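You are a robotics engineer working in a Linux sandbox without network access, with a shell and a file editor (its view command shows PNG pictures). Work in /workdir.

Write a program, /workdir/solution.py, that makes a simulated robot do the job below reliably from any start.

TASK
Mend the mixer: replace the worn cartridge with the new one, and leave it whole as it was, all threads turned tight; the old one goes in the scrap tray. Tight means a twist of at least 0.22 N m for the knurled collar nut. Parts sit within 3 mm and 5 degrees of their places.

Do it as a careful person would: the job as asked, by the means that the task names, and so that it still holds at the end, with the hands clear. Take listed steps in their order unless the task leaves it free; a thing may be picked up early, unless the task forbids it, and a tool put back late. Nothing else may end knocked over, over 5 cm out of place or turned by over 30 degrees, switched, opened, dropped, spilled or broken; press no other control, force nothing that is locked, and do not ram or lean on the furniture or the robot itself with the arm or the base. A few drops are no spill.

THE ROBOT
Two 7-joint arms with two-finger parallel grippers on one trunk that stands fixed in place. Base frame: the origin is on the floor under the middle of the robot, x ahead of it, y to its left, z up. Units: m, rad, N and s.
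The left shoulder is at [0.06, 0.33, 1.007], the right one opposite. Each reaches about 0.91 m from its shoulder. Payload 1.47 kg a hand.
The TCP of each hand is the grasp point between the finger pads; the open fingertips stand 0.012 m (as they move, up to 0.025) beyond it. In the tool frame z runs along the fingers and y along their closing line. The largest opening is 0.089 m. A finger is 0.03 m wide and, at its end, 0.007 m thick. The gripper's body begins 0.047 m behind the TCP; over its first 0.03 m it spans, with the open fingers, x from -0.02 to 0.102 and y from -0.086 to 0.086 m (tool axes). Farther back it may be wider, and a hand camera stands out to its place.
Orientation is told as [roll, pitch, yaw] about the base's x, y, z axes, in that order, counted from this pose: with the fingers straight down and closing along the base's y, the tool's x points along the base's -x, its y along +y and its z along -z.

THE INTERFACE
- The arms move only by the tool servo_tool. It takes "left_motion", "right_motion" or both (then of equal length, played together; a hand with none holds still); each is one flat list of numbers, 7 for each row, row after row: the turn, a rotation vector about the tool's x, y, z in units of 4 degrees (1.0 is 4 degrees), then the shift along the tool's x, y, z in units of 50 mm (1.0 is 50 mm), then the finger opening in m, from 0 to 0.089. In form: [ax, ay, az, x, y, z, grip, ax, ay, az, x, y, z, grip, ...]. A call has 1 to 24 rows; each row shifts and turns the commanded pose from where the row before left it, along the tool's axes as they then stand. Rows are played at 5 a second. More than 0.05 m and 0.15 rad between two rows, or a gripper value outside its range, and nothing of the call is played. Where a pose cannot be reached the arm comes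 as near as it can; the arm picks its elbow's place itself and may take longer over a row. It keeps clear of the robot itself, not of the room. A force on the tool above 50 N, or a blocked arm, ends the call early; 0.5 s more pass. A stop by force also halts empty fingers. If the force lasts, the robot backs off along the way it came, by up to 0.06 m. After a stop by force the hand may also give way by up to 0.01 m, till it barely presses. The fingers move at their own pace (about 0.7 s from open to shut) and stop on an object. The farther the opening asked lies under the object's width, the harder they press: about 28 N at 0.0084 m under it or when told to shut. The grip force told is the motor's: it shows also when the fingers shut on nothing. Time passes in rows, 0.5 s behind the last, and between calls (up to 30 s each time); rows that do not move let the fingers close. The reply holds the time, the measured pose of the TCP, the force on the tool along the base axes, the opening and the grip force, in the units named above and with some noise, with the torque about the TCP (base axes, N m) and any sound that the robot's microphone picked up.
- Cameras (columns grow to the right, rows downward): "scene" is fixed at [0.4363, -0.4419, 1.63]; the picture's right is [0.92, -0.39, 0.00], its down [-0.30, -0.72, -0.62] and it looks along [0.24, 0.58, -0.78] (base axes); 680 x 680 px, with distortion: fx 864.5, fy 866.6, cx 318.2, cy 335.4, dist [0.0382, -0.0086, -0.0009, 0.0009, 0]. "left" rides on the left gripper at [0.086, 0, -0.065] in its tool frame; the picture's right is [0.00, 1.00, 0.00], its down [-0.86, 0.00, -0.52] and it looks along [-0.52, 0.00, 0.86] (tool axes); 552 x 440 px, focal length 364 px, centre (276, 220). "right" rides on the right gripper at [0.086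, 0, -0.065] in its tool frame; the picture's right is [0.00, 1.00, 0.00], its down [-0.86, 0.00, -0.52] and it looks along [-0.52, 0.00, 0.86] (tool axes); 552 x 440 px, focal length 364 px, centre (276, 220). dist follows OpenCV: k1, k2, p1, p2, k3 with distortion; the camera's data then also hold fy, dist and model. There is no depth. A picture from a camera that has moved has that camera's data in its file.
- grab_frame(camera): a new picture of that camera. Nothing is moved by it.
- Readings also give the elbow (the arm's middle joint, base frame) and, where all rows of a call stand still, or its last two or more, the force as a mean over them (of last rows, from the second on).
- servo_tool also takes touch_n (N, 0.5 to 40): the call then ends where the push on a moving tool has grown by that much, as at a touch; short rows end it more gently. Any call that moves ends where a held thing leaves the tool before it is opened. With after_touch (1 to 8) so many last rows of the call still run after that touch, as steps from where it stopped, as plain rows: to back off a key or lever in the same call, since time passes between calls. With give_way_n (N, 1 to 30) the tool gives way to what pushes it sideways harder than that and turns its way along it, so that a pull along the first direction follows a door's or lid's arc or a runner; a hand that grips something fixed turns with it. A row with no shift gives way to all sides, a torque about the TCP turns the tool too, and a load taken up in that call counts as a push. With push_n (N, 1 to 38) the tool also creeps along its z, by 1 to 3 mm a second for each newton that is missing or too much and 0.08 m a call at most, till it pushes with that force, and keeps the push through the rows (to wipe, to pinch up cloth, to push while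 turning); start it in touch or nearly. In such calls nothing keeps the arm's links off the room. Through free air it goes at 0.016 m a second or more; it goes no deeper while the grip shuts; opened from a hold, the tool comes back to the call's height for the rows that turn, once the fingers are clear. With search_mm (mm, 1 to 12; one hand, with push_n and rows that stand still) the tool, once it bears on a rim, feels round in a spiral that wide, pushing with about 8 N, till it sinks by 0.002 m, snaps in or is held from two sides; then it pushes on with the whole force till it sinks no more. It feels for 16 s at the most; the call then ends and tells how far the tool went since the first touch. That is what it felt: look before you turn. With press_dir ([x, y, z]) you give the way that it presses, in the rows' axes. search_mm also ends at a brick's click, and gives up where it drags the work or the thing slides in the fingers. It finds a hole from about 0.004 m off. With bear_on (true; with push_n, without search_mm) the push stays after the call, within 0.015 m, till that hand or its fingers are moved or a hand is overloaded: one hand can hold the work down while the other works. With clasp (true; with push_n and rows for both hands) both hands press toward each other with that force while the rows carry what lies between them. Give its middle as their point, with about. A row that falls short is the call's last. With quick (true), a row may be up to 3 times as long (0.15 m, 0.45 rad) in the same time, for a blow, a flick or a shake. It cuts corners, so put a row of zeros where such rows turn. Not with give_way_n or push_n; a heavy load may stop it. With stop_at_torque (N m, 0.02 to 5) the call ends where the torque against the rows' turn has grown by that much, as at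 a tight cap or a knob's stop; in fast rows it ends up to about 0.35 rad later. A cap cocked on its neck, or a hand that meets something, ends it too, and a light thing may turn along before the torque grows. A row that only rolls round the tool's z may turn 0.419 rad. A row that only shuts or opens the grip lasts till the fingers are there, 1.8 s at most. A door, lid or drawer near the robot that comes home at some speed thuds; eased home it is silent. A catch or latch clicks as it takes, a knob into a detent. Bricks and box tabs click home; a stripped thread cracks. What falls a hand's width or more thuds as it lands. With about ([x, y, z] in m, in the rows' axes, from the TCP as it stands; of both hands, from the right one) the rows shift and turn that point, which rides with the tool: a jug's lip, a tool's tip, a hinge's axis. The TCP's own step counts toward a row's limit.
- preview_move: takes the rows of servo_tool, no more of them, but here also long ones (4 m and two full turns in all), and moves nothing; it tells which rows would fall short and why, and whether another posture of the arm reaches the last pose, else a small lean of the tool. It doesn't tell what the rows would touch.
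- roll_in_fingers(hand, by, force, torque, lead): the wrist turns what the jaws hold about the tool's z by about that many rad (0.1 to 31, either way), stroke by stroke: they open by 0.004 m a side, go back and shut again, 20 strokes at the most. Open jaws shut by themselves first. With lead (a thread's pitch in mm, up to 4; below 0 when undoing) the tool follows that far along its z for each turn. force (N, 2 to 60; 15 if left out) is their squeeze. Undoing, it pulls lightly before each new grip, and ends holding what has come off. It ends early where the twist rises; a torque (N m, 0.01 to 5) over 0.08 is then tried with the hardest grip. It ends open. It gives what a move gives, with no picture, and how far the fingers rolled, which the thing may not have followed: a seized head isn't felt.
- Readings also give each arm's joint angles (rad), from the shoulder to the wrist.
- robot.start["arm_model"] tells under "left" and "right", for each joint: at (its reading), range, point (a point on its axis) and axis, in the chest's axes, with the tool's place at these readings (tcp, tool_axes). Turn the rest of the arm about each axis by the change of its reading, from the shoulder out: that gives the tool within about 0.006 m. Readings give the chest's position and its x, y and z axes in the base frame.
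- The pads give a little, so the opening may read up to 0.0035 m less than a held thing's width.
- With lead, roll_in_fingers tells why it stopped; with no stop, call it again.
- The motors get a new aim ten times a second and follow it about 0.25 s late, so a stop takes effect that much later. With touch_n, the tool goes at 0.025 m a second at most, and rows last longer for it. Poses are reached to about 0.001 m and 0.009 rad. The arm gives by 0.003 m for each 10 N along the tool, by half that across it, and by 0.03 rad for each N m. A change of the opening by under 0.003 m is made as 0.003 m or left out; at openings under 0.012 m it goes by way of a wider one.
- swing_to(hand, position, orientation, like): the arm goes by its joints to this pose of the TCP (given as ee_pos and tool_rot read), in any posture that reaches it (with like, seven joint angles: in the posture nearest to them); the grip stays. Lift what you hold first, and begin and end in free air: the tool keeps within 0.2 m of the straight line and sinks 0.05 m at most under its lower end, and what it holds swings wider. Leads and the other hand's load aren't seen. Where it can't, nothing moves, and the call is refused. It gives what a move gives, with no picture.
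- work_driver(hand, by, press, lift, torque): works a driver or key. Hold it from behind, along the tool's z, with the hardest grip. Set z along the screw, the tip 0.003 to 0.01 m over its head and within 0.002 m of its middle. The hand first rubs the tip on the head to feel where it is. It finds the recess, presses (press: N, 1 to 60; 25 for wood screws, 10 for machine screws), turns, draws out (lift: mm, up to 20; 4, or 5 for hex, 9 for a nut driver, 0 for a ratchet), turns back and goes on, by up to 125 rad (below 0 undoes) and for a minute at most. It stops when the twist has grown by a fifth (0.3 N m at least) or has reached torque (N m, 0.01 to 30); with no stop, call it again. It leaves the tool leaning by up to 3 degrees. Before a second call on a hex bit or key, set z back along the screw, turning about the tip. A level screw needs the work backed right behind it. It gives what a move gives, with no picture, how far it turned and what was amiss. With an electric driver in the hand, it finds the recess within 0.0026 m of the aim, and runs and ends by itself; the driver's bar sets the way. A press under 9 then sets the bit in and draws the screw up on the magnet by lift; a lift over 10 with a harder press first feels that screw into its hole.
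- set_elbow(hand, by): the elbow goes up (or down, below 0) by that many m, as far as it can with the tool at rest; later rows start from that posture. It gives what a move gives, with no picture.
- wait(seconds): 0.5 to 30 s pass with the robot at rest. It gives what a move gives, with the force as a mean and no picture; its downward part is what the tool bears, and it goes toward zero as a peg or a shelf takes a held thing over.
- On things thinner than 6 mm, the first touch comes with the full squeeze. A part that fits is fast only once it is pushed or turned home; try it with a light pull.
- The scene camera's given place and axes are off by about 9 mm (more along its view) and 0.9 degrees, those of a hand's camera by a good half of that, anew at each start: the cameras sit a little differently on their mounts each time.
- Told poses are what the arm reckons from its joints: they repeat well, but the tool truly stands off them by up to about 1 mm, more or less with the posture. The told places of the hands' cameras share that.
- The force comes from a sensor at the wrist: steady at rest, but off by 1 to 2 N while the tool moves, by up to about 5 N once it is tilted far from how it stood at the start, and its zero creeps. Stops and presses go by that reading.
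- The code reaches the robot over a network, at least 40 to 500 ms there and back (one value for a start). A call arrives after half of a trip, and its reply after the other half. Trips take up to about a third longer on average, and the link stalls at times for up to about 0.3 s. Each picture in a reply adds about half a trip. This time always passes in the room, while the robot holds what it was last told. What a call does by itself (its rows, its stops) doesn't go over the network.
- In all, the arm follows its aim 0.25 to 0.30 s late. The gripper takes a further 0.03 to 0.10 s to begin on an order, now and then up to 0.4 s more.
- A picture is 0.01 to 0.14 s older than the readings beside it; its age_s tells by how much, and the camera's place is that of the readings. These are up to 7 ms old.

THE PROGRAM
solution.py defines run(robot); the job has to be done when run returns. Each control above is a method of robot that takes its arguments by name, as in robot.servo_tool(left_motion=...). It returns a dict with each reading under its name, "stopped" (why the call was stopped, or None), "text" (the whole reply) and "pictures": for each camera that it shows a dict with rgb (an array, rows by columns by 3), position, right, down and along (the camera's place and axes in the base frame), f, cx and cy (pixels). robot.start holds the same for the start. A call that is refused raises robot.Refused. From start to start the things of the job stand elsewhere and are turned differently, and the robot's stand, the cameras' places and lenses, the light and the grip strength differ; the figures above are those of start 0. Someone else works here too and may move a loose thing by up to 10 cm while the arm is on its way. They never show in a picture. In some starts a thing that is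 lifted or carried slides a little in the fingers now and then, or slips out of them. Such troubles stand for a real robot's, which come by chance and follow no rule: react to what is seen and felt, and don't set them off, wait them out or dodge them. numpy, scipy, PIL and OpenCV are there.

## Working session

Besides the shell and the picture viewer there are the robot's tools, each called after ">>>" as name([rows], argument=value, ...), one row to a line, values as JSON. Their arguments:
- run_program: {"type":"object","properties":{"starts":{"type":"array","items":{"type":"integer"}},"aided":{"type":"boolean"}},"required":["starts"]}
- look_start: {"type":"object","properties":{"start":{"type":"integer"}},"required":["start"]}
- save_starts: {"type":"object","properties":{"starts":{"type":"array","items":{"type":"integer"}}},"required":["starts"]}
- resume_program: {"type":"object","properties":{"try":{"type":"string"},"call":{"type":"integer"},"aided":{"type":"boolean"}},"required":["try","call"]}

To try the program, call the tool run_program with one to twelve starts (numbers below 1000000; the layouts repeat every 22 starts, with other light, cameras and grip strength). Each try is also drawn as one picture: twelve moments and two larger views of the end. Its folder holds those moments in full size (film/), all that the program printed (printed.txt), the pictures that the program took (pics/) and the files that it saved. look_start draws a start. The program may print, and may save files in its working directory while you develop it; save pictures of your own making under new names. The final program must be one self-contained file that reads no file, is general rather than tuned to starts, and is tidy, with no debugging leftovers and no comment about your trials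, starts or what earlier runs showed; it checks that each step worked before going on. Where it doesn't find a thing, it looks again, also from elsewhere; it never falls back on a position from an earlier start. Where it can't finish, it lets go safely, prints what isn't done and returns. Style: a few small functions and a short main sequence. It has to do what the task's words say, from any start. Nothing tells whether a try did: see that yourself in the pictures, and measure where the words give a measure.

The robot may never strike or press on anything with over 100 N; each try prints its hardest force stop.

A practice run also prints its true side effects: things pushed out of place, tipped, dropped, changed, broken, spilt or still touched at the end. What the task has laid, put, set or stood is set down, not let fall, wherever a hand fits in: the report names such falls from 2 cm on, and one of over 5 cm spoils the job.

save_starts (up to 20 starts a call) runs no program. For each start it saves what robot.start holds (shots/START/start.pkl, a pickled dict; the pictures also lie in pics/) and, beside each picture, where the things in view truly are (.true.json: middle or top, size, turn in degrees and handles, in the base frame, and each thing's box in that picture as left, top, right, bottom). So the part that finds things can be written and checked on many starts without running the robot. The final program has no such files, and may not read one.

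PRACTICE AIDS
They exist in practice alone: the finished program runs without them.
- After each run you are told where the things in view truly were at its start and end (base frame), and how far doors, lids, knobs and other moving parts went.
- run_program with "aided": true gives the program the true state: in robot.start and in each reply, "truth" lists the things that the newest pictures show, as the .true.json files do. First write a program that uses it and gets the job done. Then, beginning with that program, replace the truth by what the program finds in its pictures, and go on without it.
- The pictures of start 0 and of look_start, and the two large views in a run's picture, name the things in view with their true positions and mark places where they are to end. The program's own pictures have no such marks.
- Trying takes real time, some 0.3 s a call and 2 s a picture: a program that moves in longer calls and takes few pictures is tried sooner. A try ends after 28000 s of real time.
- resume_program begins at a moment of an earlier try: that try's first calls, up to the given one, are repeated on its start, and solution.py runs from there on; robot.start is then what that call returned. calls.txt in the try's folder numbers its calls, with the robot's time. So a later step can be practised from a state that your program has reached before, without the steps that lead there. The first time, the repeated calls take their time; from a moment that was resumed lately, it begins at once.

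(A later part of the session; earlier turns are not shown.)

```bash
cd /workdir; cat src/a_geometry.py src/b_shapes.py
```

```text
import contextlib
import functools
import itertools
from collections import namedtuple

import cv2
import numpy as np
from scipy.optimize import least_squares
from scipy.spatial import ConvexHull
from scipy.spatial.transform import Rotation

X, Y, UP = np.eye(3)
FAINT, LIKELY, SEEN, SURE = 0.11, 0.15, 0.22, 0.33
BOTH_RIMS, LOW_RIM, TOP_RIM, NO_RIM = (True, True), (True, False), (False, True), (False, False)


# ---------------------------------------------------------------- geometry

def unit(v):
    return v / np.maximum(np.linalg.norm(v, axis=-1, keepdims=True), 1e-12)


def wrap(angle):
    return (angle + np.pi) % (2 * np.pi) - np.pi


def turn(rotvec):
    return Rotation.from_rotvec(rotvec).as_matrix()


def rotvec(R):
    return Rotation.from_matrix(R).as_rotvec()


def pose(place=(0, 0, 0), R=np.eye(3)):
    T = np.eye(4)
    T[:3, :3], T[:3, 3] = R, place
    return T


def yawed(angle):
    return pose(R=turn(UP * angle))


def apply(T, points):
    return np.asarray(points) @ T[:3, :3].T + T[:3, 3]


def inverse(T):
    return pose(-T[:3, 3] @ T[:3, :3], T[:3, :3].T)


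def bearing(v):
    return np.arctan2(v[..., 1], v[..., 0])


def tilt(T):
    return np.arccos(np.clip(T[2, 2], -1, 1))


def lies_on_side(T):
    return abs(T[2, 2]) < 0.6


def circle(count):
    return np.arange(count) * 2 * np.pi / count


DEGREES = np.c_[np.cos(circle(360)), np.sin(circle(360)), np.zeros(360)]
HORIZON, FRONT = -0.06, 0.2


def along(a, b, step):
    """Points on the line from a to b, each followed by the line's direction."""
    n = int(np.clip(np.linalg.norm(b - a) / step, 1, 24))
    return np.c_[a + np.outer((np.arange(n) + 0.5) / n, b - a), np.tile(unit(b - a), (n, 1))]


class Solid:
    """A convex body between two polygons. It serves to find edges, to hide them and as an obstacle."""

    def __init__(self, low, high, rims=BOTH_RIMS, is_round=False, frame=np.eye(4)):
        self.low, self.high, self.is_round, self.frame, self.is_chrome = low, high, is_round, frame, False
        self.corners = apply(frame, np.r_[low, high])
        self.planes = np.unique(ConvexHull(self.corners).equations.round(6), axis=0)
        lines = [(a, b) for rim, shows in zip((low, high), rims) if shows for a, b in zip(rim, np.roll(rim, 1, 0))]
        if not is_round:
            lines = [(a, b) for a, b in lines if np.linalg.norm(a - b) > 0.005] + list(zip(low, high) if all(rims) else [])
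        self.creases = np.concatenate([along(a, b, 0.003) for a, b in lines] + [np.zeros((0, 6))])

    def edges(self, eye, R):
        """Points and directions of the creases and of the contour as seen from eye, the body's shape being turned by R."""
        creases, angles = self.creases, []
        eye, R = apply(inverse(self.frame), eye), R @ self.frame[:3, :3]
        (r0, _, z0), (r1, _, z1) = self.low[0], self.high[0]
        if self.is_chrome and lies_on_side(R):
            gleams = self.gleams(eye, R)
            creases = creases[gleams[np.degrees(bearing(creases)).astype(int)]]
            angles = np.radians(np.flatnonzero(gleams != np.roll(gleams, 1)))
        elif self.is_round and z1 - z0 > 0.002:
            cosine = (r0 + (r1 - r0) * (eye[2] - z0) / (z1 - z0)) / max(np.hypot(*eye[:2]), 1e-9)
            angles = bearing(eye) + np.array([-1, 1]) * np.arccos(cosine) if abs(cosine) < 1 else []
        outs = [np.array([np.cos(angle), np.sin(angle), 0]) for angle in angles]
        edges = np.concatenate([creases] + [along(r0 * out + z0 * UP, r1 * out + z1 * UP, 0.0025) for out in outs])
        return np.c_[apply(self.frame, edges[:, :3]), edges[:, 3:] @ self.frame[:3, :3].T]

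    def gleams(self, eye, R):
        """For each degree round a chrome barrel, whether it mirrors the room. The rest mirrors the table and blends in."""
        (r0, _, z0), (r1, _, z1) = self.low[0], self.high[0]
        normals, rays = unit(DEGREES * (z1 - z0) + UP * (r0 - r1)), unit(DEGREES * r0 + UP * (z0 + z1) / 2 - eye)
        facing = (rays * normals).sum(1, keepdims=True)
        ahead, _, up = R @ (rays - 2 * facing * normals).T
        return (facing[:, 0] < 0) & (up > HORIZON + FRONT * ahead.clip(None, 0))

    def hides(self, points, eye):
        normals, offsets = self.planes[:, :3], self.planes[:, 3] + 0.0002
        rate = (eye - points) @ normals.T
        meets = -(points @ normals.T + offsets) / np.where(np.abs(rate) < 1e-12, 1e-12, rate)
        return np.where(rate < 0, meets, 0).max(1).clip(0) < np.where(rate >= 0, meets, 1).min(1)

    def distance(self, points):
        if self.is_round:
            p = apply(inverse(self.frame), points)
            (r0, _, z0), (r1, _, z1) = self.low[0], self.high[0]
            gaps = np.stack([np.hypot(p[..., 0], p[..., 1]) - max(r0, r1), np.maximum(z0 - p[..., 2], p[..., 2] - z1)], -1)
            return np.linalg.norm(gaps.clip(0), axis=-1) + gaps.max(-1).clip(None, 0)
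        return (points @ self.planes[:, :3].T + self.planes[:, 3]).max(-1)


def barrel(radius, z0, z1, top_radius=None, rims=BOTH_RIMS, frame=np.eye(4)):
    ring = np.c_[np.cos(circle(28)), np.sin(circle(28)), np.zeros(28)]
    return Solid(radius * ring + z0 * UP, (top_radius or radius) * ring + z1 * UP, rims, True, frame)


def ring(radius, z):
    """A circular edge on a face or round a barrel."""
    return barrel(radius, z - 0.0001, z + 0.0001, rims=TOP_RIM)


def block(x0, x1, y0, y1, z0, z1, rims=BOTH_RIMS, frame=np.eye(4)):
    base = np.array([[x0, y0, 0], [x1, y0, 0], [x1, y1, 0], [x0, y1, 0]])
    return Solid(base + z0 * UP, base + z1 * UP, rims, frame=frame)


def rod(a, b, radius):
    way = unit(np.subtract(b, a))
    side = unit(np.cross(way, [0.3, 0.4, 0.5]))
    frame = pose(a, np.c_[side, np.cross(way, side), way])
    return barrel(radius, 0, np.linalg.norm(np.subtract(b, a)), rims=NO_RIM, frame=frame)


def chrome(*barrels):
    for solid in barrels:
        solid.is_chrome = True
    return list(barrels)


def distance(bodies, points):
    """Distance from each point to the nearest of the bodies, which are (shape, pose) pairs."""
    least = np.full(points.shape[:-1], np.inf)
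    for shape, T in bodies:
        local = apply(inverse(T), points)
        corners = np.concatenate([solid.corners for solid in shape])
        near = np.all((local > corners.min(0) - 0.12) & (local < corners.max(0) + 0.12), axis=-1)
        if near.any():
            least[near] = np.min([least[near]] + [solid.distance(local[near]) for solid in shape], axis=0)
    return least


# ---------------------------------------------------------------- the hand

WIDE_OPEN, SPARE, TIPS = 0.089, 0.014, 48
CAMERA_AT, CAMERA_ALONG = np.array([0.086, 0, -0.065]), np.array([-0.517, 0, 0.856])


def hand_axes(heading, lean=0.0):
    """Fingers down and the camera toward heading; lean swings the fingers to the camera's side."""
    return turn(UP * heading) @ turn(-Y * lean) @ np.diag([1.0, -1.0, -1.0])


def tip_reach(gap):
    """How far the fingertips stand beyond the TCP at this opening."""
    return np.interp(gap, [0.024, 0.035, 0.05, 0.07, 0.089], [0.025, 0.0244, 0.0229, 0.0186, 0.012])


def fingers(gap):
    """The two fingers in the tool frame, as far as they hide things from the camera."""
    def section(z, thick, side):
        return np.array([[x, side * (gap / 2 + y), z] for x, y in [(-0.016, 0), (0.016, 0), (0.016, thick), (-0.016, thick)]])
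    return [Solid(section(tip_reach(gap) - 0.06, 0.028, side), section(tip_reach(gap), 0.008, side)) for side in (-1, 1)]


@functools.lru_cache
def hand_balls(gap):
    """Balls (x, y, z, radius) in the tool frame for the fingers (the first TIPS), the gripper and the wrist."""
    balls = [(x, side * (gap / 2 + y), tip_reach(gap) - back, 0) for x in (-0.015, 0, 0.015) for side in (-1, 1)
             for back, thick in [(0, 0.007), (0.012, 0.008), (0.025, 0.015), (0.042, 0.028)] for y in (0, thick)]
    balls += [(0, y, -0.062, 0.02) for y in np.linspace(-1, 1, 5) * (gap / 2 + 0.024)]
    balls += [(x, y, -0.067, 0.02) for x in (0.04, 0.082) for y in (-0.035, 0, 0.035)]
    balls += [(0.07, 0, -0.11, 0.035), (0, -0.02, -0.115, 0.045), (0, 0.02, -0.115, 0.045),
              (0, 0, -0.17, 0.052), (0, 0, -0.23, 0.06), (0, 0, -0.29, 0.06)]
    return np.array(balls)


# ---------------------------------------------------------------- the things of the job

Grasp = namedtuple('Grasp', 'pose width cost')


def grasps(lowest, width, spins, most_lean=np.pi / 2, cost=0.0, frame=np.eye(4)):
    """Hand poses that close across a part's z axis, the fingers' lowest corner at the height lowest."""
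    found = []
    leans = [lean for lean in np.linspace(-np.pi / 2, np.pi / 2, 17) if abs(lean) <= most_lean + 1e-6]
    for spin, lean in itertools.product(spins, leans):
        R, side = hand_axes(spin, lean), 1 if lean >= 0 else -1
        behind_axis = np.interp(abs(lean), [0, 0.3, 0.8, np.pi / 2], [0.015, 0.008, 0, -0.01])
        corner = lowest * UP - side * behind_axis * turn(UP * spin)[:, 0]
        tcp = corner + side * 0.015 * R[:, 0] - tip_reach(width) * R[:, 2]
        found.append(Grasp(frame @ pose(tcp, R), width, cost))
    return found


def corner_grasps(height, width, frame=np.eye(4)):
    """Slanting hand poses in which only a corner of the pads reaches past a part's z axis, at this height."""
    found = []
    for spin, lean, side in itertools.product(circle(36), np.radians([35, 45, 55, 65]), (-1, 1)):
        R = hand_axes(spin, side * lean)
        corner = height * UP + side * 0.008 * turn(UP * spin)[:, 0]
        found.append(Grasp(frame @ pose(corner - side * 0.015 * R[:, 0] - tip_reach(width) * R[:, 2], R), width, 0.5))
    return found


def end_grasps(length):
    """Hand poses that close on the two ends of a part that lies on its side."""
    hand = pose([0.006 - tip_reach(length), 0, length / 2], np.c_[Y, UP, X])
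    return [Grasp(yawed(spin) @ hand, length, 0.8) for spin in circle(24)]


def upended(height):
    """The frame of a part of this height that stands on its head."""
    return pose(UP * height, turn(X * np.pi))


class Part:
    """A loose thing: its shape, its colour, and the ways it can rest and be held. Its origin lies on its axis
    at its lower end. On the mixer, that end has its seat and is clear of the rest at these heights over the table;
    it can be let go at let_go_at over its seat, and is in below in_at."""

    def __init__(self, name, shape, colour, rests, holds=(), seat=None, clear_at=None, let_go_at=0.0, in_at=0.0,
                 spins=circle(24), pieces=None):
        self.name, self.shape, self.colour, self.spins, self.pieces = name, shape, colour, spins, pieces or [shape]
        self.seat, self.clear_at, self.let_go_at, self.in_at = seat, clear_at, let_go_at, in_at
        self.corners = np.concatenate([solid.corners for solid in shape])
        self.middle = (self.corners.min(0) + self.corners.max(0)) / 2
        self.rests = [[self.resting(turn(UP * yaw) @ R) for yaw in yaws] for R, yaws in rests]
        self.grasps = [g for g in holds if self.room_for(g) > 0.001]

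    def resting(self, R):
        """The pose in which the part, so turned, lies on the plane z = 0 with its middle over the origin."""
        return pose([*-(R @ self.middle)[:2], -(self.corners @ R[2]).min()], R)

    def room_for(self, grasp):
        gap = grasp.width + 0.008
        pads = itertools.product(np.linspace(-0.015, 0.015, 7), np.outer([-1, 1], gap / 2 + np.array([0, 0.004, 0.012])).ravel(),
                                 tip_reach(grasp.width) - np.linspace(0, 0.05, 11), [0])
        balls = np.r_[hand_balls(gap), list(pads)]
        return (distance([(self.shape, inverse(grasp.pose))], balls[:, :3]) - balls[:, 3]).min()


def blue(r, g, b):
    """Like gold and red: how strongly pixels have the colour; from 1 on they clearly have it."""
    return (b - r) / (r + b + 0.04) / 0.3


def gold(r, g, b):
    return (r - b) / (r + b + 0.04) / 0.5 * (g > 0.5 * r)


def red(r, g, b):
    return (r - b) / (r + b + 0.04) / 0.35 * (g < 0.45 * r)


# The mixer's frame lies on the table under its axis; the lever points along -x and the spout along -y.
BOARD_TOP, HOLDER_TOP, SLAB_TOP, RIM, STEM_TOP, PITCH = 0.012, 0.022, 0.0485, 0.146, 0.186, 0.0015
NUT_TOP, LEVER_TOP = 0.158, 0.194
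NUT_WIDTH, BODY_WIDTH, NECK_WIDTH, STEM_WIDTH = 0.0506, 0.035, 0.025, 0.009
SLAB = block(-0.05, 0.05, -0.1, 0.1, BOARD_TOP, SLAB_TOP, TOP_RIM)
MIXER = [SLAB, barrel(0.024, SLAB_TOP, 0.132, rims=NO_RIM), barrel(0.021, 0.132, RIM, rims=TOP_RIM),
         rod((0, 0, 0.08), (0, -0.15, 0.124), 0.01), rod((0, -0.15, 0.124), (0, -0.178, 0.116), 0.01),
         rod((0, -0.173, 0.12), (0, -0.17, 0.088), 0.011)]
BOARD = [block(-0.065, 0.135, -0.29, 0.29, 0, BOARD_TOP, TOP_RIM), block(-0.035, 0.105, 0.216, 0.27, BOARD_TOP, HOLDER_TOP, TOP_RIM),
         block(-0.063, 0.063, -0.08, 0.08, BOARD_TOP, 0.026, NO_RIM), block(-0.02, 0.02, -0.113, 0.113, BOARD_TOP, 0.026, NO_RIM)]
COLUMN = [barrel(0.03, 0.13, 0.225), barrel(0.095, 0.185, 0.225)]
TABLE = [block(-0.19, 0.6, -0.8, 0.8, -0.05, 0)]
LEAFLET = [block(0, 0.2, -0.8, 0.8, 0, 0.28, frame=pose(R=turn(0.25 * Y)))]

HUB = chrome(barrel(0.024, 0, 0.032, rims=LOW_RIM), barrel(0.024, 0.032, 0.0355, 0.0212, TOP_RIM)) + [ring(0.0145, 0)]
ROOT = pose((-0.022, 0, 0.0292), turn(0.15 * Y))
HANDLE = chrome(*(rod(apply(ROOT, [-0.003, y, 0]), apply(ROOT, [-0.073, y, 0]), 0.004) for y in (-0.0042, 0.0042)))
HANDLE += [block(-0.073, 0, -0.0042, 0.0042, -0.004, 0.004, NO_RIM, ROOT)]
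LEVER_CORE = np.r_[apply(ROOT, np.outer(np.linspace(-0.07, -0.005, 12), X)), list(itertools.product(*[(-0.013, 0, 0.013)] * 2, (0.007, 0.018, 0.029)))]
CARTRIDGE = [barrel(0.0174, 0.004, 0.04), barrel(0.0123, 0.04, 0.0537), block(-0.0043, 0.0043, -0.0043, 0.0043, 0.0537, 0.074),
             ring(0.0175, 0.0083), ring(0.0175, 0.011),
             *(barrel(0.002, 0, 0.004, rims=NO_RIM, frame=pose((0, y, 0))) for y in (-0.009, 0.009))]
CARTRIDGE_RESTS = [(np.eye(3), circle(16)[:4]), (turn(Y * np.pi / 2), circle(32)), (turn(Y * 0.27), circle(12))]

LEVER = Part('lever', HUB + HANDLE, None,
             [(np.eye(3), circle(48)), (turn(X * np.pi) @ turn(Y * -0.07), circle(48))]
             + [(turn(X * side * np.pi / 2) @ turn(UP * side * 0.18), circle(48)) for side in (-1, 1)],
             [grasp._replace(cost=0.3 * abs(grasp.pose[0, 1])) for grasp in grasps(0.003, 0.048, circle(36), 1.2)]
             + grasps(0.01, 0.048, circle(36), 0.4, cost=0.6) + grasps(0.008, 0.048, circle(36), 1.2, frame=upended(0.0355))
             + corner_grasps(0.011, 0.048) + corner_grasps(0.027, 0.048, upended(0.0355)) + end_grasps(0.0355),
             seat=0.159, clear_at=STEM_TOP + 0.008, let_go_at=0.001, in_at=0.007, spins=[0.0], pieces=[HUB, HANDLE])
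NUT = Part('collar nut', [barrel(0.0253, 0, 0.0195, rims=LOW_RIM), barrel(0.0253, 0.0195, 0.024, 0.0215, TOP_RIM),
                          ring(0.0133, 0.024), ring(0.0215, 0)],
           gold, [(np.eye(3), [0]), (turn(X * np.pi), [0]), (turn(Y * np.pi / 2), circle(24))],
           grasps(0.003, NUT_WIDTH, circle(36)) + grasps(0.004, NUT_WIDTH, circle(36), 1.2, frame=upended(0.024))
           + end_grasps(0.024),
           seat=0.132, clear_at=STEM_TOP + 0.008, let_go_at=0.007, in_at=0.016)
NEW = Part('new cartridge', CARTRIDGE, blue, CARTRIDGE_RESTS, grasps(0.025, BODY_WIDTH, circle(36)) + end_grasps(0.074),
           seat=0.112, clear_at=RIM + 0.008, let_go_at=0.012, in_at=0.022)
WORN = Part('worn cartridge', CARTRIDGE + [barrel(0.0155, 0.04, 0.043)], None, CARTRIDGE_RESTS,
            grasps(0.056, STEM_WIDTH, circle(4), 1.0, cost=0.3) + grasps(0.016, BODY_WIDTH, circle(36)) + end_grasps(0.074),
            seat=0.112, clear_at=RIM + 0.008)
TRAY = Part('scrap tray', [block(-0.049, 0.049, -0.049, 0.049, 0, 0.004, LOW_RIM)]
            + [block(0.051, 0.054, -0.046, 0.046, 0.004, 0.028, TOP_RIM, yawed(angle)) for angle in circle(4)],
            red, [(np.eye(3), circle(48)[:12])])
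```

```bash
cd /workdir; cat src/c_vision.py src/d_scene.py
```

```text
# ---------------------------------------------------------------- seeing

def own_edges(shape, T, eye):
    """The edge points and directions of a shape at T, in its own frame, less those that it hides itself."""
    eye = apply(inverse(T), eye)
    edges = np.concatenate([solid.edges(eye, T[:3, :3]) for solid in shape])
    for solid in shape:
        edges = edges[~solid.hides(edges[:, :3], eye)]
    return edges


class View:
    """One picture of a hand camera, with its edges and the fingers that hide part of it."""

    def __init__(self, picture, mount, blockers):
        self.picture, self.blockers = picture, blockers
        self.rgb = np.ascontiguousarray(picture['rgb'])
        self.size = np.array(self.rgb.shape[1::-1])
        self.K = np.array([[picture['f'], 0, picture['cx'] - 0.5],
                           [0, picture.get('fy', picture['f']), picture['cy'] - 0.5], [0, 0, 1.0]])
        if 'dist' in picture:
            self.rgb = cv2.undistort(self.rgb, self.K, np.array(picture['dist'], float))
        self.smooth = cv2.GaussianBlur(self.rgb.astype(np.float32) / 255, (0, 0), 0.8)
        lab = cv2.cvtColor(self.smooth, cv2.COLOR_RGB2Lab)
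        gx, gy = (cv2.Scharr(lab, cv2.CV_32F, dx, 1 - dx) / 32 for dx in (1, 0))
        self.tensor = np.dstack([(gx * gx).sum(2), (gx * gy).sum(2), (gy * gy).sum(2)])
        self.grain = 8 * np.percentile(self.tensor[..., 0] + self.tensor[..., 2], 30) + 0.1
        self.remount(mount)

    def remount(self, mount):
        """Correct the told camera pose by a turn and a shift in the camera's own axes."""
        told = Rotation.from_matrix([self.picture[k] for k in ('right', 'down', 'along')]).as_matrix()
        self.axes = turn(mount[:3]) @ told
        self.eye = np.array(self.picture['position']) + mount[3:] @ told

    def project(self, points):
        p = (points - self.eye) @ (self.K @ self.axes).T
        return p[..., :2] / np.maximum(p[..., 2:], 1e-3)

    def rays(self, pixels):
        pixels = np.asarray(pixels, float)
        return unit(np.concatenate([pixels, np.ones_like(pixels[..., :1])], -1) @ np.linalg.inv(self.K).T @ self.axes)

    def on_level(self, pixels, z):
        rays = self.rays(pixels)
        return self.eye + rays * (z - self.eye[2]) / np.minimum(rays[..., 2:], -0.05)

    def outline(self, shape, T, others=(), blocked=True):
        """The shape's edge points in sight: their places, pixels and normals in the picture."""
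        edges = own_edges(shape, T, self.eye)
        points, ways = apply(T, edges[:, :3]), edges[:, 3:] @ T[:3, :3].T
        pixels = self.project(points)
        shows = np.all((pixels > 3) & (pixels < self.size - 4), axis=1)
        for solids, frame in [*self.blockers, *others] if blocked else ():
            local, eye = apply(inverse(frame), points), apply(inverse(frame), self.eye)
            for solid in solids:
                shows &= ~solid.hides(local, eye)
        step = self.project(points + 1e-4 * ways) - pixels
        return points[shows], pixels[shows], unit(step[shows, ::-1] * [1, -1])

    def edges_across(self, pixels, normals, reach):
        """Offsets and weights of the picture's edges that cross the normals, within reach pixels."""
        steps = np.arange(-reach - 1, reach + 2.0)
        at = (pixels[:, None] + normals[:, None] * steps[:, None]).astype(np.float32)
        xx, xy, yy = cv2.remap(self.tensor, at[..., 0], at[..., 1], cv2.INTER_LINEAR).transpose(2, 0, 1)
        nx, ny = normals.T[:, :, None]
        across = (nx * nx * xx + 2 * nx * ny * xy + ny * ny * yy).clip(1e-9)
        weights = ((across - 4 * (xx + yy - across)) / (xx + yy + self.grain)).clip(0)[:, 1:-1]
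        before, here, after = (np.sqrt(across[:, i:len(steps) - 2 + i]) for i in range(3))
        is_peak = (here >= before) & (here > after)
        refined = 0.5 * (before - after) / np.minimum(before - 2 * here + after, -1e-9)
        return steps[1:-1] + np.where(is_peak, refined, 0), weights * is_peak

    def nearness(self):
        """For eight directions, how much nearer each pixel lies to an edge of that direction than is usual there."""
        xx, xy, yy = self.tensor.transpose(2, 0, 1)
        angle, strength = 0.5 * np.arctan2(2 * xy, xx - yy), xx + yy
        rows, columns = np.indices(angle.shape, dtype=np.float32)
        is_edge = strength > self.grain
        for side in (-1, 1):
            beside = cv2.remap(strength, columns + side * np.cos(angle), rows + side * np.sin(angle), cv2.INTER_LINEAR)
            is_edge &= strength >= beside
        maps = []
        for direction in circle(8):
            others = ~(is_edge & (np.abs(wrap(2 * angle - direction)) < 0.65))
            near = np.exp(-0.5 * (cv2.distanceTransform(others.astype(np.uint8), cv2.DIST_L2, 3) / 2.5) ** 2)
            maps.append(np.pad(near - 0.8 * cv2.GaussianBlur(near, (0, 0), 9), 100))
        return np.array(maps)

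    def highlights(self):
        """For each pixel, how much the brightest white speck or streak near it stands out."""
        return cv2.dilate(cv2.morphologyEx(self.smooth.min(2), cv2.MORPH_TOPHAT, np.ones((15, 15))), np.ones((9, 9)))

    def shine(self, part, T):
        """From 0 to 1, how well the picture has the highlights that a part at T would show."""
        if part is not LEVER:
            return 1.0
        columns, rows = self.project(apply(T, LEVER_CORE)).clip(0, self.size - 1).astype(int).T
        return np.clip(np.sort(self.highlights[rows, columns])[-2] / 0.45, 0 if lies_on_side(T) else 0.85, 1)

    def coloured(self, colour):
        return colour(*self.smooth.transpose(2, 0, 1)) > 1

    def speckled(self):
        """Where the picture has fine edges in all directions, as on granite."""
        shade = np.log(self.smooth.mean(2) + 0.05)
        gx, gy = (cv2.Scharr(shade, cv2.CV_32F, dx, 1 - dx) / 32 for dx in (1, 0))
        xx, xy, yy = (cv2.GaussianBlur(product, (0, 0), 3) for product in (gx * gx, gx * gy, gy * gy))
        fine = (xx + yy) / 2 - np.hypot((xx - yy) / 2, xy)
        return cv2.blur((fine > 0.12 * np.percentile(fine, 99)).astype(np.float32), (17, 17)) > 0.8


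def blobs(mask, most=4):
    """The middles of a mask's largest patches."""
    mask = cv2.morphologyEx(mask.astype(np.uint8), cv2.MORPH_OPEN, np.ones((3, 3)))
    _, _, stats, middles = cv2.connectedComponentsWithStats(cv2.dilate(mask, np.ones((7, 7))))
    areas = stats[1:, cv2.CC_STAT_AREA]
    return [middles[1 + i] for i in np.argsort(-areas)[:most] if areas[i] > 150]


def match(pieces, T, view, width):
    """Slide the outline of a shape's pieces over the picture by up to width pixels; give the best score and pose."""
    outlines = [view.outline(piece, T, blocked=False) for piece in pieces]
    if min(len(points) for points, _, _ in outlines) < 30:
        return -1.0, T
    maps, scores = view.nearness, 0
    for _, pixels, normals in outlines:
        (weights, directions), (columns, rows) = balanced(normals), pixels.round().astype(int).T + 100
        scores += sum(weight * maps[d, r - width:r + width + 1:2, c - width:c + width + 1:2]
                      for weight, d, r, c in zip(weights.astype(np.float32), directions, rows, columns))
    shift = 2 * np.array(np.unravel_index(scores.argmax(), scores.shape)[::-1]) - width
    middle = outlines[0][0].mean(0)
    return scores.max(), pose(view.on_level(view.project(middle) + shift, middle[2]) - middle) @ T


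def fit(shape, T, views, spread, reach=8, others=()):
    """Move a shape's pose onto the edges in the views. spread tells how far the pose may be off:
    (turns, shifts) about and along the axes of the base, or of the frame given as third item."""
    frame = spread[2] if len(spread) > 2 else np.eye(3)
    prior = np.diag(1 / np.r_[np.ones(3) * spread[0], np.ones(3) * spread[1]] ** 2)
    middle = np.concatenate([solid.corners for solid in shape]).mean(0)
    moved = np.zeros(6)
    for reach in (reach, max(3, reach // 2), 3, 2):
        centre, found = apply(T, middle), []
        for view in views:
            points, pixels, normals = view.outline(shape, T, others)
            if len(points):
                ways = [np.cross(axis, points - centre) for axis in frame.T] + list(frame.T)
                slopes = [((view.project(points + 1e-5 * way) - pixels) * normals).sum(1) / 1e-5 for way in ways]
                found.append((np.array(slopes).T, *view.edges_across(pixels, normals, reach)))
        if not found:
            break
        slopes, offsets, weights = (np.concatenate(part) for part in zip(*found))
        step = np.zeros(6)
        for blur in np.geomspace(reach / 2, max(0.7, reach / 5), 8):
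            near = weights * np.exp(-0.5 * ((offsets - (slopes @ step)[:, None]) / blur) ** 2)
            trusted = slopes.T / (near.sum(1) + 0.3) / (2 * blur) ** 2
            step = np.linalg.solve(trusted * near.sum(1) @ slopes + prior, trusted @ (near * offsets).sum(1) - prior @ moved)
        T = pose(centre + frame @ step[3:], turn(frame @ step[:3])) @ pose(-centre) @ T
        moved += step
    return T


def balanced(normals):
    """Weights that add up to one and keep long straight edges from outvoting the rest."""
    directions = np.round(bearing(normals) / (np.pi / 8)).astype(int) % 8
    weights = 1 / (np.bincount(directions, minlength=8)[directions] + len(normals) / 32)
    return weights / weights.sum(), directions


def agreement(shape, T, view, others=(), in_sight=0.6):
    """The share of the shape's visible edge points that lie on an edge of the picture, beyond chance.
    It counts less if under the share in_sight of the edges show at all."""
    _, pixels, normals = view.outline(shape, T, others)
    if len(pixels) < 25:
        return 0.0
    offsets, weights = view.edges_across(pixels, normals, 10)
    hits = [(weights * np.exp(-0.5 * ((offsets - at) / 1.2) ** 2)).max(1) @ balanced(normals)[0] for at in (0, -8, -5, 5, 8)]
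    whole = len(own_edges(shape, T, view.eye))
    return (hits[0] - np.mean(hits[1:])) * min(1, len(pixels) / (in_sight * whole))


def ray_gaps(a, b, pixels_a, pixels_b):
    """By how many pixels the rays through matched points of two views miss each other."""
    rays_a, rays_b, base = a.rays(pixels_a), b.rays(pixels_b), unit(b.eye - a.eye)
    across_a, across_b = np.cross(base, rays_a), np.cross(base, rays_b)
    return a.K[0, 0] * (across_a * rays_b).sum(1) / np.sqrt((across_a ** 2 + across_b ** 2).sum(1))


def calibrate(views, known=()):
    """Find how a camera really sits on its mount, from the points that its views share with each other and with known views."""
    sift = cv2.SIFT_create(1200, contrastThreshold=0.02)
    everything = [*known, *views]
    features = [sift.detectAndCompute(cv2.cvtColor(view.rgb, cv2.COLOR_RGB2GRAY), None) for view in everything]
    pairs = []
    for i, j in itertools.combinations(range(len(everything)), 2):
        (keys_a, marks_a), (keys_b, marks_b) = features[i], features[j]
        if j < len(known) or min(len(keys_a), len(keys_b)) < 8:
            continue
        good = [m for m, n in cv2.BFMatcher().knnMatch(marks_a, marks_b, k=2) if m.distance < 0.75 * n.distance]
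        if len(good) >= 8:
            a = np.array([keys_a[m.queryIdx].pt for m in good]) - 0.25
            b = np.array([keys_b[m.trainIdx].pt for m in good]) - 0.25
            keep = (np.abs(ray_gaps(everything[i], everything[j], a, b)) < 30) & (np.linalg.norm(a - b, axis=1) > 2)
            pairs.append((everything[i], everything[j], a[keep], b[keep]))

    def misfit(mount):
        for view in views:
            view.remount(mount)
        return np.concatenate([mount * 30] + [ray_gaps(*pair) for pair in pairs])

    mount = np.zeros(6)
    for scale in (4, 1.5, 0.5):
        mount = least_squares(misfit, mount, loss='cauchy', f_scale=scale, x_scale=0.01).x
    misfit(mount)
    return mount


def meeting_point(views, pixels):
    """The point nearest to the rays through these pixels, and how far it lies from them."""
    across = [np.eye(3) - np.outer(view.rays(p), view.rays(p)) for view, p in zip(views, pixels)]
    point = np.linalg.lstsq(sum(across), sum(A @ view.eye for A, view in zip(across, views)), rcond=None)[0]
    return point, max(np.linalg.norm(A @ (point - view.eye)) for A, view in zip(across, views))


# ---------------------------------------------------------------- what is known of the bench

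class Setback(Exception):
    """A step did not work out; it may be tried again."""


class OutOfReach(Setback):
    """An arm cannot see a thing or cannot get at it."""


class Bench:
    """The mixer's frame and the poses of the loose things that are at rest, as they were last seen."""

    def __init__(self, free_above):
        self.free_above, self.free_depth, self.tap, self.views = free_above, 0.145, None, []
        self.places, self.lost, self.taken, self.untouched = {}, {}, [], {LEVER, NUT, WORN}

    def note(self, part, T):
        """A part was seen at T; so the table is free at least as far back as that."""
        self.places[part] = T
        self.lost.pop(part, None)
        self.free_depth = max(self.free_depth, apply(inverse(self.tap) @ T, part.corners)[:, 0].max() + 0.005)

    def bodies(self, without=None):
        if self.tap is None:
            return []
        return [(MIXER, self.tap), (BOARD, self.tap)] + [(p.shape, T) for p, T in self.places.items() if p is not without]

    def blockers(self, without=None):
        return [body for body in self.bodies(without) if body[0] is not BOARD]

    def clearance(self, hands, balls, without=None, more=()):
        """How far a set of balls stays from everything, for each of many hand poses."""
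        points = balls[..., :3] @ hands[..., :3, :3].swapaxes(-1, -2) + hands[..., None, :3, 3]
        if self.tap is None:
            return (points[..., 2] - self.free_above - balls[..., 3]).min(-1)
        room = [(TABLE, self.tap), (LEAFLET, self.tap @ pose(X * self.free_depth)), *more]
        return (distance(self.bodies(without) + room, points) - balls[..., 3]).min(-1)

    def level(self, point):
        """The height of the surface under a point."""
        x, y, _ = apply(inverse(self.tap), point)
        floors = [(SLAB, self.tap), (BOARD[0], self.tap), (BOARD[1], self.tap)]
        floors += [(TRAY.shape[0], self.places[TRAY])] if TRAY in self.places else []
        tops = [T[2, 3] + solid.corners[:, 2].max() for solid, T in floors
                if solid.distance(np.r_[apply(inverse(T), point)[:2], solid.corners[:, 2].mean()]) < 0]
        return max(tops + [self.tap[2, 3]])

    def cruise_level(self, without=None):
        """A height above everything that may stand about, also if someone has moved it."""
        if self.tap is None:
            return self.free_above
        loose = [height for part, height in [(NEW, 0.1), (LEVER, 0.07), (NUT, 0.06)] if part is not without and not self.on_axis(part)]
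        return self.tap[2, 3] + max(loose, default=0.035)

    def seat(self, part, spin=0.0, above=0.0):
        return self.tap @ pose(UP * (part.seat + above)) @ yawed(spin)

    def on_axis(self, part):
        """Whether the part sits somewhere on the mixer's column."""
        if part not in self.places or part.seat is None:
            return False
        x, y, z = apply(inverse(self.tap), self.places[part][:3, 3])
        return np.hypot(x, y) < 0.012 and z > 0.1

    def above_seat(self, part, T=None):
        return (self.places[part] if T is None else T)[2, 3] - self.tap[2, 3] - part.seat

    def lose(self, part, point):
        self.places.pop(part, None)
        self.lost[part] = np.r_[point[:2], self.level(point) + 0.02]

    def guesses(self, part, view):
        """Poses of a part that might explain a picture, likely kinds first, in batches."""
        if part in self.places:
            yield [self.places[part]]
        coloured = [(pixel, 60 if part is TRAY else 24) for pixel in blobs(view.coloured(part.colour))] if part.colour else []
        anywhere = [((u, v), 70) for u in np.linspace(70, view.size[0] - 70, 4) for v in np.linspace(70, view.size[1] - 90, 3)]
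        anywhere += [(view.project(apply(self.tap, [0, y, SLAB_TOP + 0.02])), 70) for y in (-0.06, 0.06)]
        for spots, rests in itertools.product([coloured] if part in (NEW, TRAY) else [coloured, anywhere], part.rests):
            found = []
            for (pixel, width), rest in itertools.product(spots, rests):
                T = self.lay(part, rest, view, pixel)
                if T is not None:
                    score, T = match(part.pieces, T, view, width)
                    found.append((score * view.shine(part, T), rest, view.project(apply(T, part.middle))))
            found.sort(key=lambda entry: -entry[0])
            laid = [self.lay(part, rest, view, pixel) for _, rest, pixel in found[:8]]
            yield [T for T in laid if T is not None]
        if part.seat is not None:
            spin = bearing(self.places[part][:3, 0]) if part in self.places else 0
            yield [self.seat(part, angle, above) for above in (0.002, 0.008, 0.014, 0.024)
                   for angle in (circle(24) if part is LEVER else (spin, spin + np.pi / 4))]

    def lay(self, part, rest, view, pixel):
        """Lay a part down so that its middle shows at this pixel; None if that is off the table."""
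        height = apply(rest, part.middle)[2]
        for level in self.tap[2, 3] + np.array([SLAB_TOP, HOLDER_TOP, BOARD_TOP + 0.004, BOARD_TOP, 0]):
            point = view.on_level(pixel, level + height)
            if self.level(point) > level - 0.002:
                break
        T = pose([*point[:2], level]) @ rest
        x, y, _ = apply(inverse(self.tap), T[:3, 3])
        return T if -0.22 < x < 0.3 and abs(y) < 0.7 else None

    def refit(self, part, T, views, reach=8):
        """Fit a resting part's pose to the views. Gives the pose and its support."""
        T = fit(part.shape, T, views, ([0.08, 0.08, 0.2], [0.01, 0.01, 0.002 * len(views)]), reach, self.blockers(part))
        return T, self.support(part, T, views)

    def support(self, part, T, views):
        """How well the views bear out a pose; every piece of the part has to show in every view."""
        others = self.blockers(part) + [(HUB, T)] * (part is LEVER)
        shares = np.array([[agreement(piece, T, view, others) * self.colour_fits(part, T, view) for piece in part.pieces] for view in views])
        shares = shares.clip(0.005)
        return min(np.exp(np.log(shares).mean()), 3 * shares.min())

    def find_handle(self, T, views):
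        """Turn the lever about its hub to where the views show its handle."""
        turns = [T @ flip @ yawed(spin) for flip in (np.eye(4), upended(0.0355)) for spin in circle(120)]
        turns = [T for T in turns if apply(T, LEVER.corners)[:, 2].min() > self.tap[2, 3] - 0.008]
        others = self.blockers(LEVER) + [(HUB, T)]
        turns.sort(key=lambda T: -sum(agreement(HANDLE, T, view, others) for view in views))
        return turns[:2]

    def ranked(self, part, guesses, views):
        """The guesses fitted to the views, each with its support, best first."""
        fits = [self.refit(part, T, views) for T in guesses]
        if part is LEVER and fits:
            hub = max((T for T, _ in fits), key=lambda T: sum(agreement(HUB, T, view) for view in views))
            fits += [self.refit(part, T, views) for T in self.find_handle(hub, views)]
        return sorted(fits, key=lambda entry: -entry[1])

    def colour_fits(self, part, T, view):
        _, pixels, _ = view.outline(part.shape, T, self.blockers(part))
        if len(pixels) == 0:
            return False
        columns, rows = (0.85 * pixels + 0.15 * pixels.mean(0)).astype(int).T
        inside = view.smooth[rows, columns].T
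        if part.colour:
            return (part.colour(*inside) > 0.75).mean() > 0.2
        return view.shine(part, T) * ((blue(*inside) > 0.75).mean() < 0.1 and (gold(*inside) > 1).mean() < 0.45)

    def candidates(self, part, view):
        """The poses that a single view supports, best first."""
        found = []
        for batch in self.guesses(part, view):
            found += self.ranked(part, batch, [view])
            if any(support > SURE for _, support in found):
                break
        best = []
        for T, support in sorted(found, key=lambda entry: -entry[1]):
            if support > FAINT and all(np.abs(T - other)[:3, 2:].max() > 0.01 for other in best):
                best.append(T)
        return best[:4]
```

```bash
cd /workdir; cat src/e_arm.py
```

```text
# ---------------------------------------------------------------- moving

Hold = namedtuple('Hold', 'part pose width')


def posture(shoulder, hands):
    """For hand poses and an upright elbow: how well inside its limits the arm is (below 0: outside) and the wrist's roll."""
    z, flange = hands[..., :3, 2], hands[..., :3, 3] - 0.247 * hands[..., :3, 2]
    forearm = unit((flange - shoulder) * [1, 1, 0]) - 0.3 * UP
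    for _ in range(4):
        offset = unit(forearm - z * (forearm * z).sum(-1, keepdims=True))
        wrist = flange - 0.076 * offset - shoulder
        span, level = np.linalg.norm(wrist, axis=-1), unit(wrist * [1, 1, 0])
        dip = np.arccos(np.clip((span ** 2 + 0.351 ** 2 - 0.298 ** 2) / (2 * span * 0.351), -1, 1)) + 0.22
        slope = (np.arcsin(wrist[..., 2] / span) - dip)[..., None]
        forearm = level * np.cos(slope) + UP * np.sin(slope)
    bend = np.arccos(np.clip((forearm * z).sum(-1), -1, 1))
    swivel = np.arccos(np.clip((unit(np.cross(forearm, z)) * np.cross(UP, level)).sum(-1), -1, 1))
    roll = np.arctan2(-(offset * hands[..., :3, 1]).sum(-1), (offset * hands[..., :3, 0]).sum(-1))
    pitch = slope[..., 0] + dip + np.arccos(np.clip((span ** 2 + 0.298 ** 2 - 0.351 ** 2) / (2 * span * 0.298), -1, 1))
    own_side = flange[..., 1] * np.sign(shoulder[1]) + abs(shoulder[1])
    return np.min([(0.642 - span) * 10, (span - 0.24) * 10, 1.27 - pitch, bend - 0.3, 2.7 - bend, 2.0 - swivel, own_side * 10], axis=0), roll


def raised(hands, heights):
    hands = np.array(np.broadcast_to(hands, np.broadcast_shapes(np.shape(hands), np.shape(heights) + (4, 4))))
    hands[..., 2, 3] += heights
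    return hands


def skyline(values, slope):
    """The lowest curve over a row of values that is level round each of them and then falls by slope a step."""
    apart = np.abs(np.subtract.outer(*[np.arange(len(values))] * 2))
    return (values - slope * (apart - 1).clip(0)).max(1)


def glide(start, goal, extra_turns=0, step=0.04, count=None):
    """Hand poses on the straight way from start to goal, both included."""
    z0, z1 = start[:3, 2], goal[:3, 2]
    swing = unit(np.cross(z0, z1)) * np.arccos(np.clip(z0 @ z1, -1, 1))
    roll = bearing((turn(swing) @ start[:3, :3]).T @ goal[:3, 0]) + 2 * np.pi * extra_turns
    way = goal[:3, 3] - start[:3, 3]
    count = count or int(np.ceil(max(np.linalg.norm(way) / step, (np.linalg.norm(swing) + abs(roll)) / 0.13, 1)))
    return np.array([pose(start[:3, 3] + s * way, turn(s * swing) @ start[:3, :3] @ turn(UP * s * roll))
                     for s in np.linspace(0, 1, count + 1)])


class Arm:
    """One arm with its camera: readings, moves that keep clear of the bench, and what the hand holds."""

    def __init__(self, robot, side, bench):
        self.robot, self.side, self.bench = robot, side, bench
        self.sign = 1 if side == 'left' else -1
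        self.shoulder = np.array(robot.start['chest position']) + robot.start['arm_model'][side]['point'][0]
        self.home = pose(self.shoulder + [0.52, 0.2 * self.sign, 0.07], hand_axes(0))
        self.grip, self.hold, self.mount, self.heard, self.partner = WIDE_OPEN, None, np.zeros(6), '', None
        self.failed_grasps = []
        self.read(robot.start)

    def read(self, reply):
        def value(name):
            return np.array(reply[f'{self.side}_{name}'], float)
        self.T = pose(value('ee_pos'), Rotation.from_euler('xyz', value('tool_rot')).as_matrix() @ np.diag([-1.0, 1, -1]))
        self.gap = float(value('finger_gap'))
        self.heard += str(reply.get('heard', ''))
        self.force = value('mean force' if f'{self.side}_mean force' in reply else 'ft_force')
        self.torque, self.joints = value('ft_torque'), value('joint angles')
        self.roll = -self.sign * self.joints[6]

    def order(self, control, **arguments):
        """Call one of the robot's controls, and notice if a held thing has gone. True if the call was stopped."""
        try:
            reply = getattr(self.robot, control)(**arguments)
        except self.robot.Refused as refusal:
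            raise Setback(f'the robot refused a move ({refusal})') from refusal
        self.read(reply)
        if self.hold and self.gap < self.hold.width - 0.005:
            self.give_up_hold()
        return bool(reply['stopped'])

    def give_up_hold(self):
        """After a slip the fingers may have caught an end of the part, or something else: lower that, and let go."""
        (part, held, width), self.hold = self.hold, None
        self.bench.lose(part, apply(self.T @ held, part.middle))
        self.rest()
        if self.gap > 0.003:
            self.lower()
        self.jaws(width + SPARE)
        self.move(raised(self.T, 0.02), step=0.01, touch_n=5)
        raise Setback(f'the {part.name} slipped out of the fingers')

    def play(self, steps, **options):
        """Play steps of (turn, shift) in the tool's axes. True if something stopped them."""
        rows = np.c_[np.array(steps, float) / np.repeat([np.radians(4), 0.05], 3), np.full(len(steps), self.grip)]
        return any(self.order('servo_tool', **{f'{self.side}_motion': rows[first:first + 24].ravel().tolist()}, **options)
                   for first in range(0, len(rows), 24))

    def follow(self, hands, **options):
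        steps = [inverse(a) @ b for a, b in zip(hands, hands[1:])]
        return self.play([np.r_[rotvec(step[:3, :3]), step[:3, 3]] for step in steps], **options)

    def move(self, goal, step=0.03, **options):
        return self.follow(glide(self.T, goal, step=step), **options)

    def lower(self):
        self.move(raised(self.T, -0.3), step=0.005, touch_n=3)

    def settle(self, goal):
        for _ in range(3):
            off = inverse(self.T) @ goal
            if np.linalg.norm(off[:3, 3]) < 0.0005 and np.linalg.norm(rotvec(off[:3, :3])) < 0.01:
                break
            self.move(goal)

    def spin(self, angle, step=0.4, advance=0.0, **options):
        """Roll about the tool's own z, advancing along it."""
        count = int(np.ceil(abs(angle) / step))
        return self.play([np.array([0, 0, angle, 0, 0, advance]) / count] * count, **options)

    def rest(self, rows=3, **options):
        return self.play(np.zeros((rows, 6)), **options)

    def jaws(self, opening):
        self.grip = float(min(opening, WIDE_OPEN))
        self.rest(1)

    def look(self):
        self.rest(1)
        picture = self.robot.grab_frame(camera=self.side)['pictures'][self.side]
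        return View(picture, self.mount, [(fingers(self.gap), self.T)])

    def balls(self, gap=None):
        balls = hand_balls(self.gap if gap is None else gap)
        if self.hold:
            corners = apply(self.hold.pose, self.hold.part.corners[::2])
            balls = np.r_[balls, np.c_[corners, np.zeros(len(corners))]]
        return balls

    def room(self, hands, gap=None):
        """How far the hand and its load stay from everything. A lost part may have dropped back onto the mixer."""
        return self.bench.clearance(hands, self.balls(gap), more=[(COLUMN, self.bench.tap)] if self.bench.lost else [])

    def ease(self, hands):
        """How well inside the arm's limits these hand poses lie; below 0 they are out of reach."""
        margin, roll = posture(self.shoulder, hands)
        return np.minimum(margin, (2.7 - np.abs(roll)).clip(0.01))

    def arch(self, start, goal, roll):
        """A way from start to goal that clears everything and keeps a load low, and the wrist's roll at its end."""
        rolls = np.unwrap(posture(self.shoulder, glide(start, goal))[1])
        end = roll + wrap(rolls[0] - roll) + rolls[-1] - rolls[0]
        turns = -round(end / (2 * np.pi))
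        line, balls = glide(start, goal, turns), self.balls()
        line = glide(start, goal, turns, count=max(len(line), int(np.linalg.norm(goal[:3, 3] - start[:3, 3]) / 0.02), 3))
        lifts = np.arange(-18 if self.hold else 0, 30)[:, None] * 0.01
        options = raised(line, lifts)
        clear = (self.room(options) > 0.018) & ((lifts >= 0) | (posture(self.shoulder, options)[0] > 0.02))
        lowest = (line[:, 2, :3] @ balls[:, :3].T - balls[:, 3]).min(1) + line[:, 2, 3]
        needed = np.maximum(lifts[np.logical_and.accumulate(clear[::-1])[::-1].argmax(0), 0],
                            self.bench.cruise_level(self.hold and self.hold.part) - lowest)
        needed[[0, -1]] = needed[[0, -1]].clip(0)
        line = raised(line, skyline(needed, 0.02))
        hands = np.concatenate([glide(start, line[0], step=0.02), line[1:-1], glide(line[-1], goal, step=0.02)])
        return hands, end + 2 * np.pi * turns

    def route(self, goal):
        """Hand poses from here to goal that are in reach and clear, or None."""
        here = self.T
        between = pose(self.shoulder + [0.54, -0.08 * self.sign, 0.03], hand_axes(0))
        room, reach = min(self.room(np.array([here, goal])).min() - 0.002, 0.012), min(posture(self.shoulder, here)[0], 0) - 0.05
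        for stops in ([], [here @ pose(-0.08 * UP)], [pose(here[:3, 3], goal[:3, :3])], [pose(goal[:3, 3], here[:3, :3])],
                      [between], [here @ pose(-0.1 * UP), between, goal @ pose(-0.08 * UP)]):
            hands, roll = [here], self.roll
            for stop in stops + [goal]:
                leg, roll = self.arch(hands[-1], stop, roll)
                hands += list(leg[1:])
            if posture(self.shoulder, np.array(hands))[0].min() > reach and self.room(np.array(hands)).min() > room:
                return hands
        return None

    def travel(self, goal):
        hands = self.route(goal)
        if hands is None:
            raise Setback('there is no clear way for the arm')
        kept, step = hands[:1], 0.025 if self.hold else 0.042
        for hand, following in zip(hands[1:], hands[2:] + [None]):
            skip = None if following is None else inverse(kept[-1]) @ following
            if skip is None or np.linalg.norm(skip[:3, 3]) > step or np.linalg.norm(rotvec(skip[:3, :3])) > 0.14:
                kept += list(glide(kept[-1], hand, step=step)[1:])
        stopped = self.follow(kept)
        off = inverse(self.T) @ goal
        if stopped or np.linalg.norm(off[:3, 3]) > 0.015 or np.linalg.norm(rotvec(off[:3, :3])) > 0.1:
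            self.unfold()
            raise Setback('the arm did not arrive')
        if abs(self.joints[2]) > 0.7:
            self.order('set_elbow', hand=self.side, by=0.2)

    def unfold(self):
        """Rise clear of the bench and swing to the waiting pose, with the elbow upright."""
        self.move(raised(self.T, max(self.home[2, 3] - self.T[2, 3], 0)))
        self.order('swing_to', hand=self.side, position=self.home[:3, 3].tolist(), orientation=[0, 0, np.pi],
                   like=[-0.35, 0.3, 0, 1.3, 0, 1.55, -0.35])

    def withdraw(self):
        if self.route(self.home) is None:
            self.unfold()
        else:
            self.travel(self.home)

    def look_at(self, target, far, unlike=None):
        """Take a picture of a point from about far away; with unlike, from another side than that view."""
        options = [(heading, lean, far * more) for heading in circle(18) for lean in (-0.5, -0.2, 0.1, 0.35, 0.6, 0.85) for more in (1, 1.3, 1.7)]
        hands = np.array([pose(target, hand_axes(h, lean)) @ pose(-CAMERA_AT - CAMERA_ALONG * d) for h, lean, d in options])
        eyes = hands[:, :3, 3] + hands[:, :3, :3] @ CAMERA_AT
        _, leans, fars = np.array(options).T
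        cost = 0.15 * np.abs(posture(self.shoulder, hands)[1] - self.roll) + np.abs(leans - 0.15) + 2 * np.log(fars / far)
        if unlike is not None:
            cost += 6 * (0.6 - np.linalg.norm(unit(eyes - target) - unit(unlike.eye - target), axis=1)).clip(0)
        sight = target + np.linspace(0.15, 1, 30)[:, None, None] * (eyes - target)
        if self.bench.tap is not None and np.linalg.norm(target[:2] - self.bench.tap[:2, 3]) > 0.03:
            cost += 1.5 * (distance(self.bench.blockers()[:1], sight).min(0) < 0.02)
        usable = (self.ease(hands) > 0.02) & (self.room(hands, WIDE_OPEN) > 0.035)
        for i in [i for i in np.argsort(cost) if usable[i]][:8]:
            if self.route(hands[i]) is not None:
                self.travel(hands[i])
                if self.hold is None and self.grip < WIDE_OPEN:
                    self.jaws(WIDE_OPEN)
                return self.look()
        raise Setback('there is no place to look from')
```

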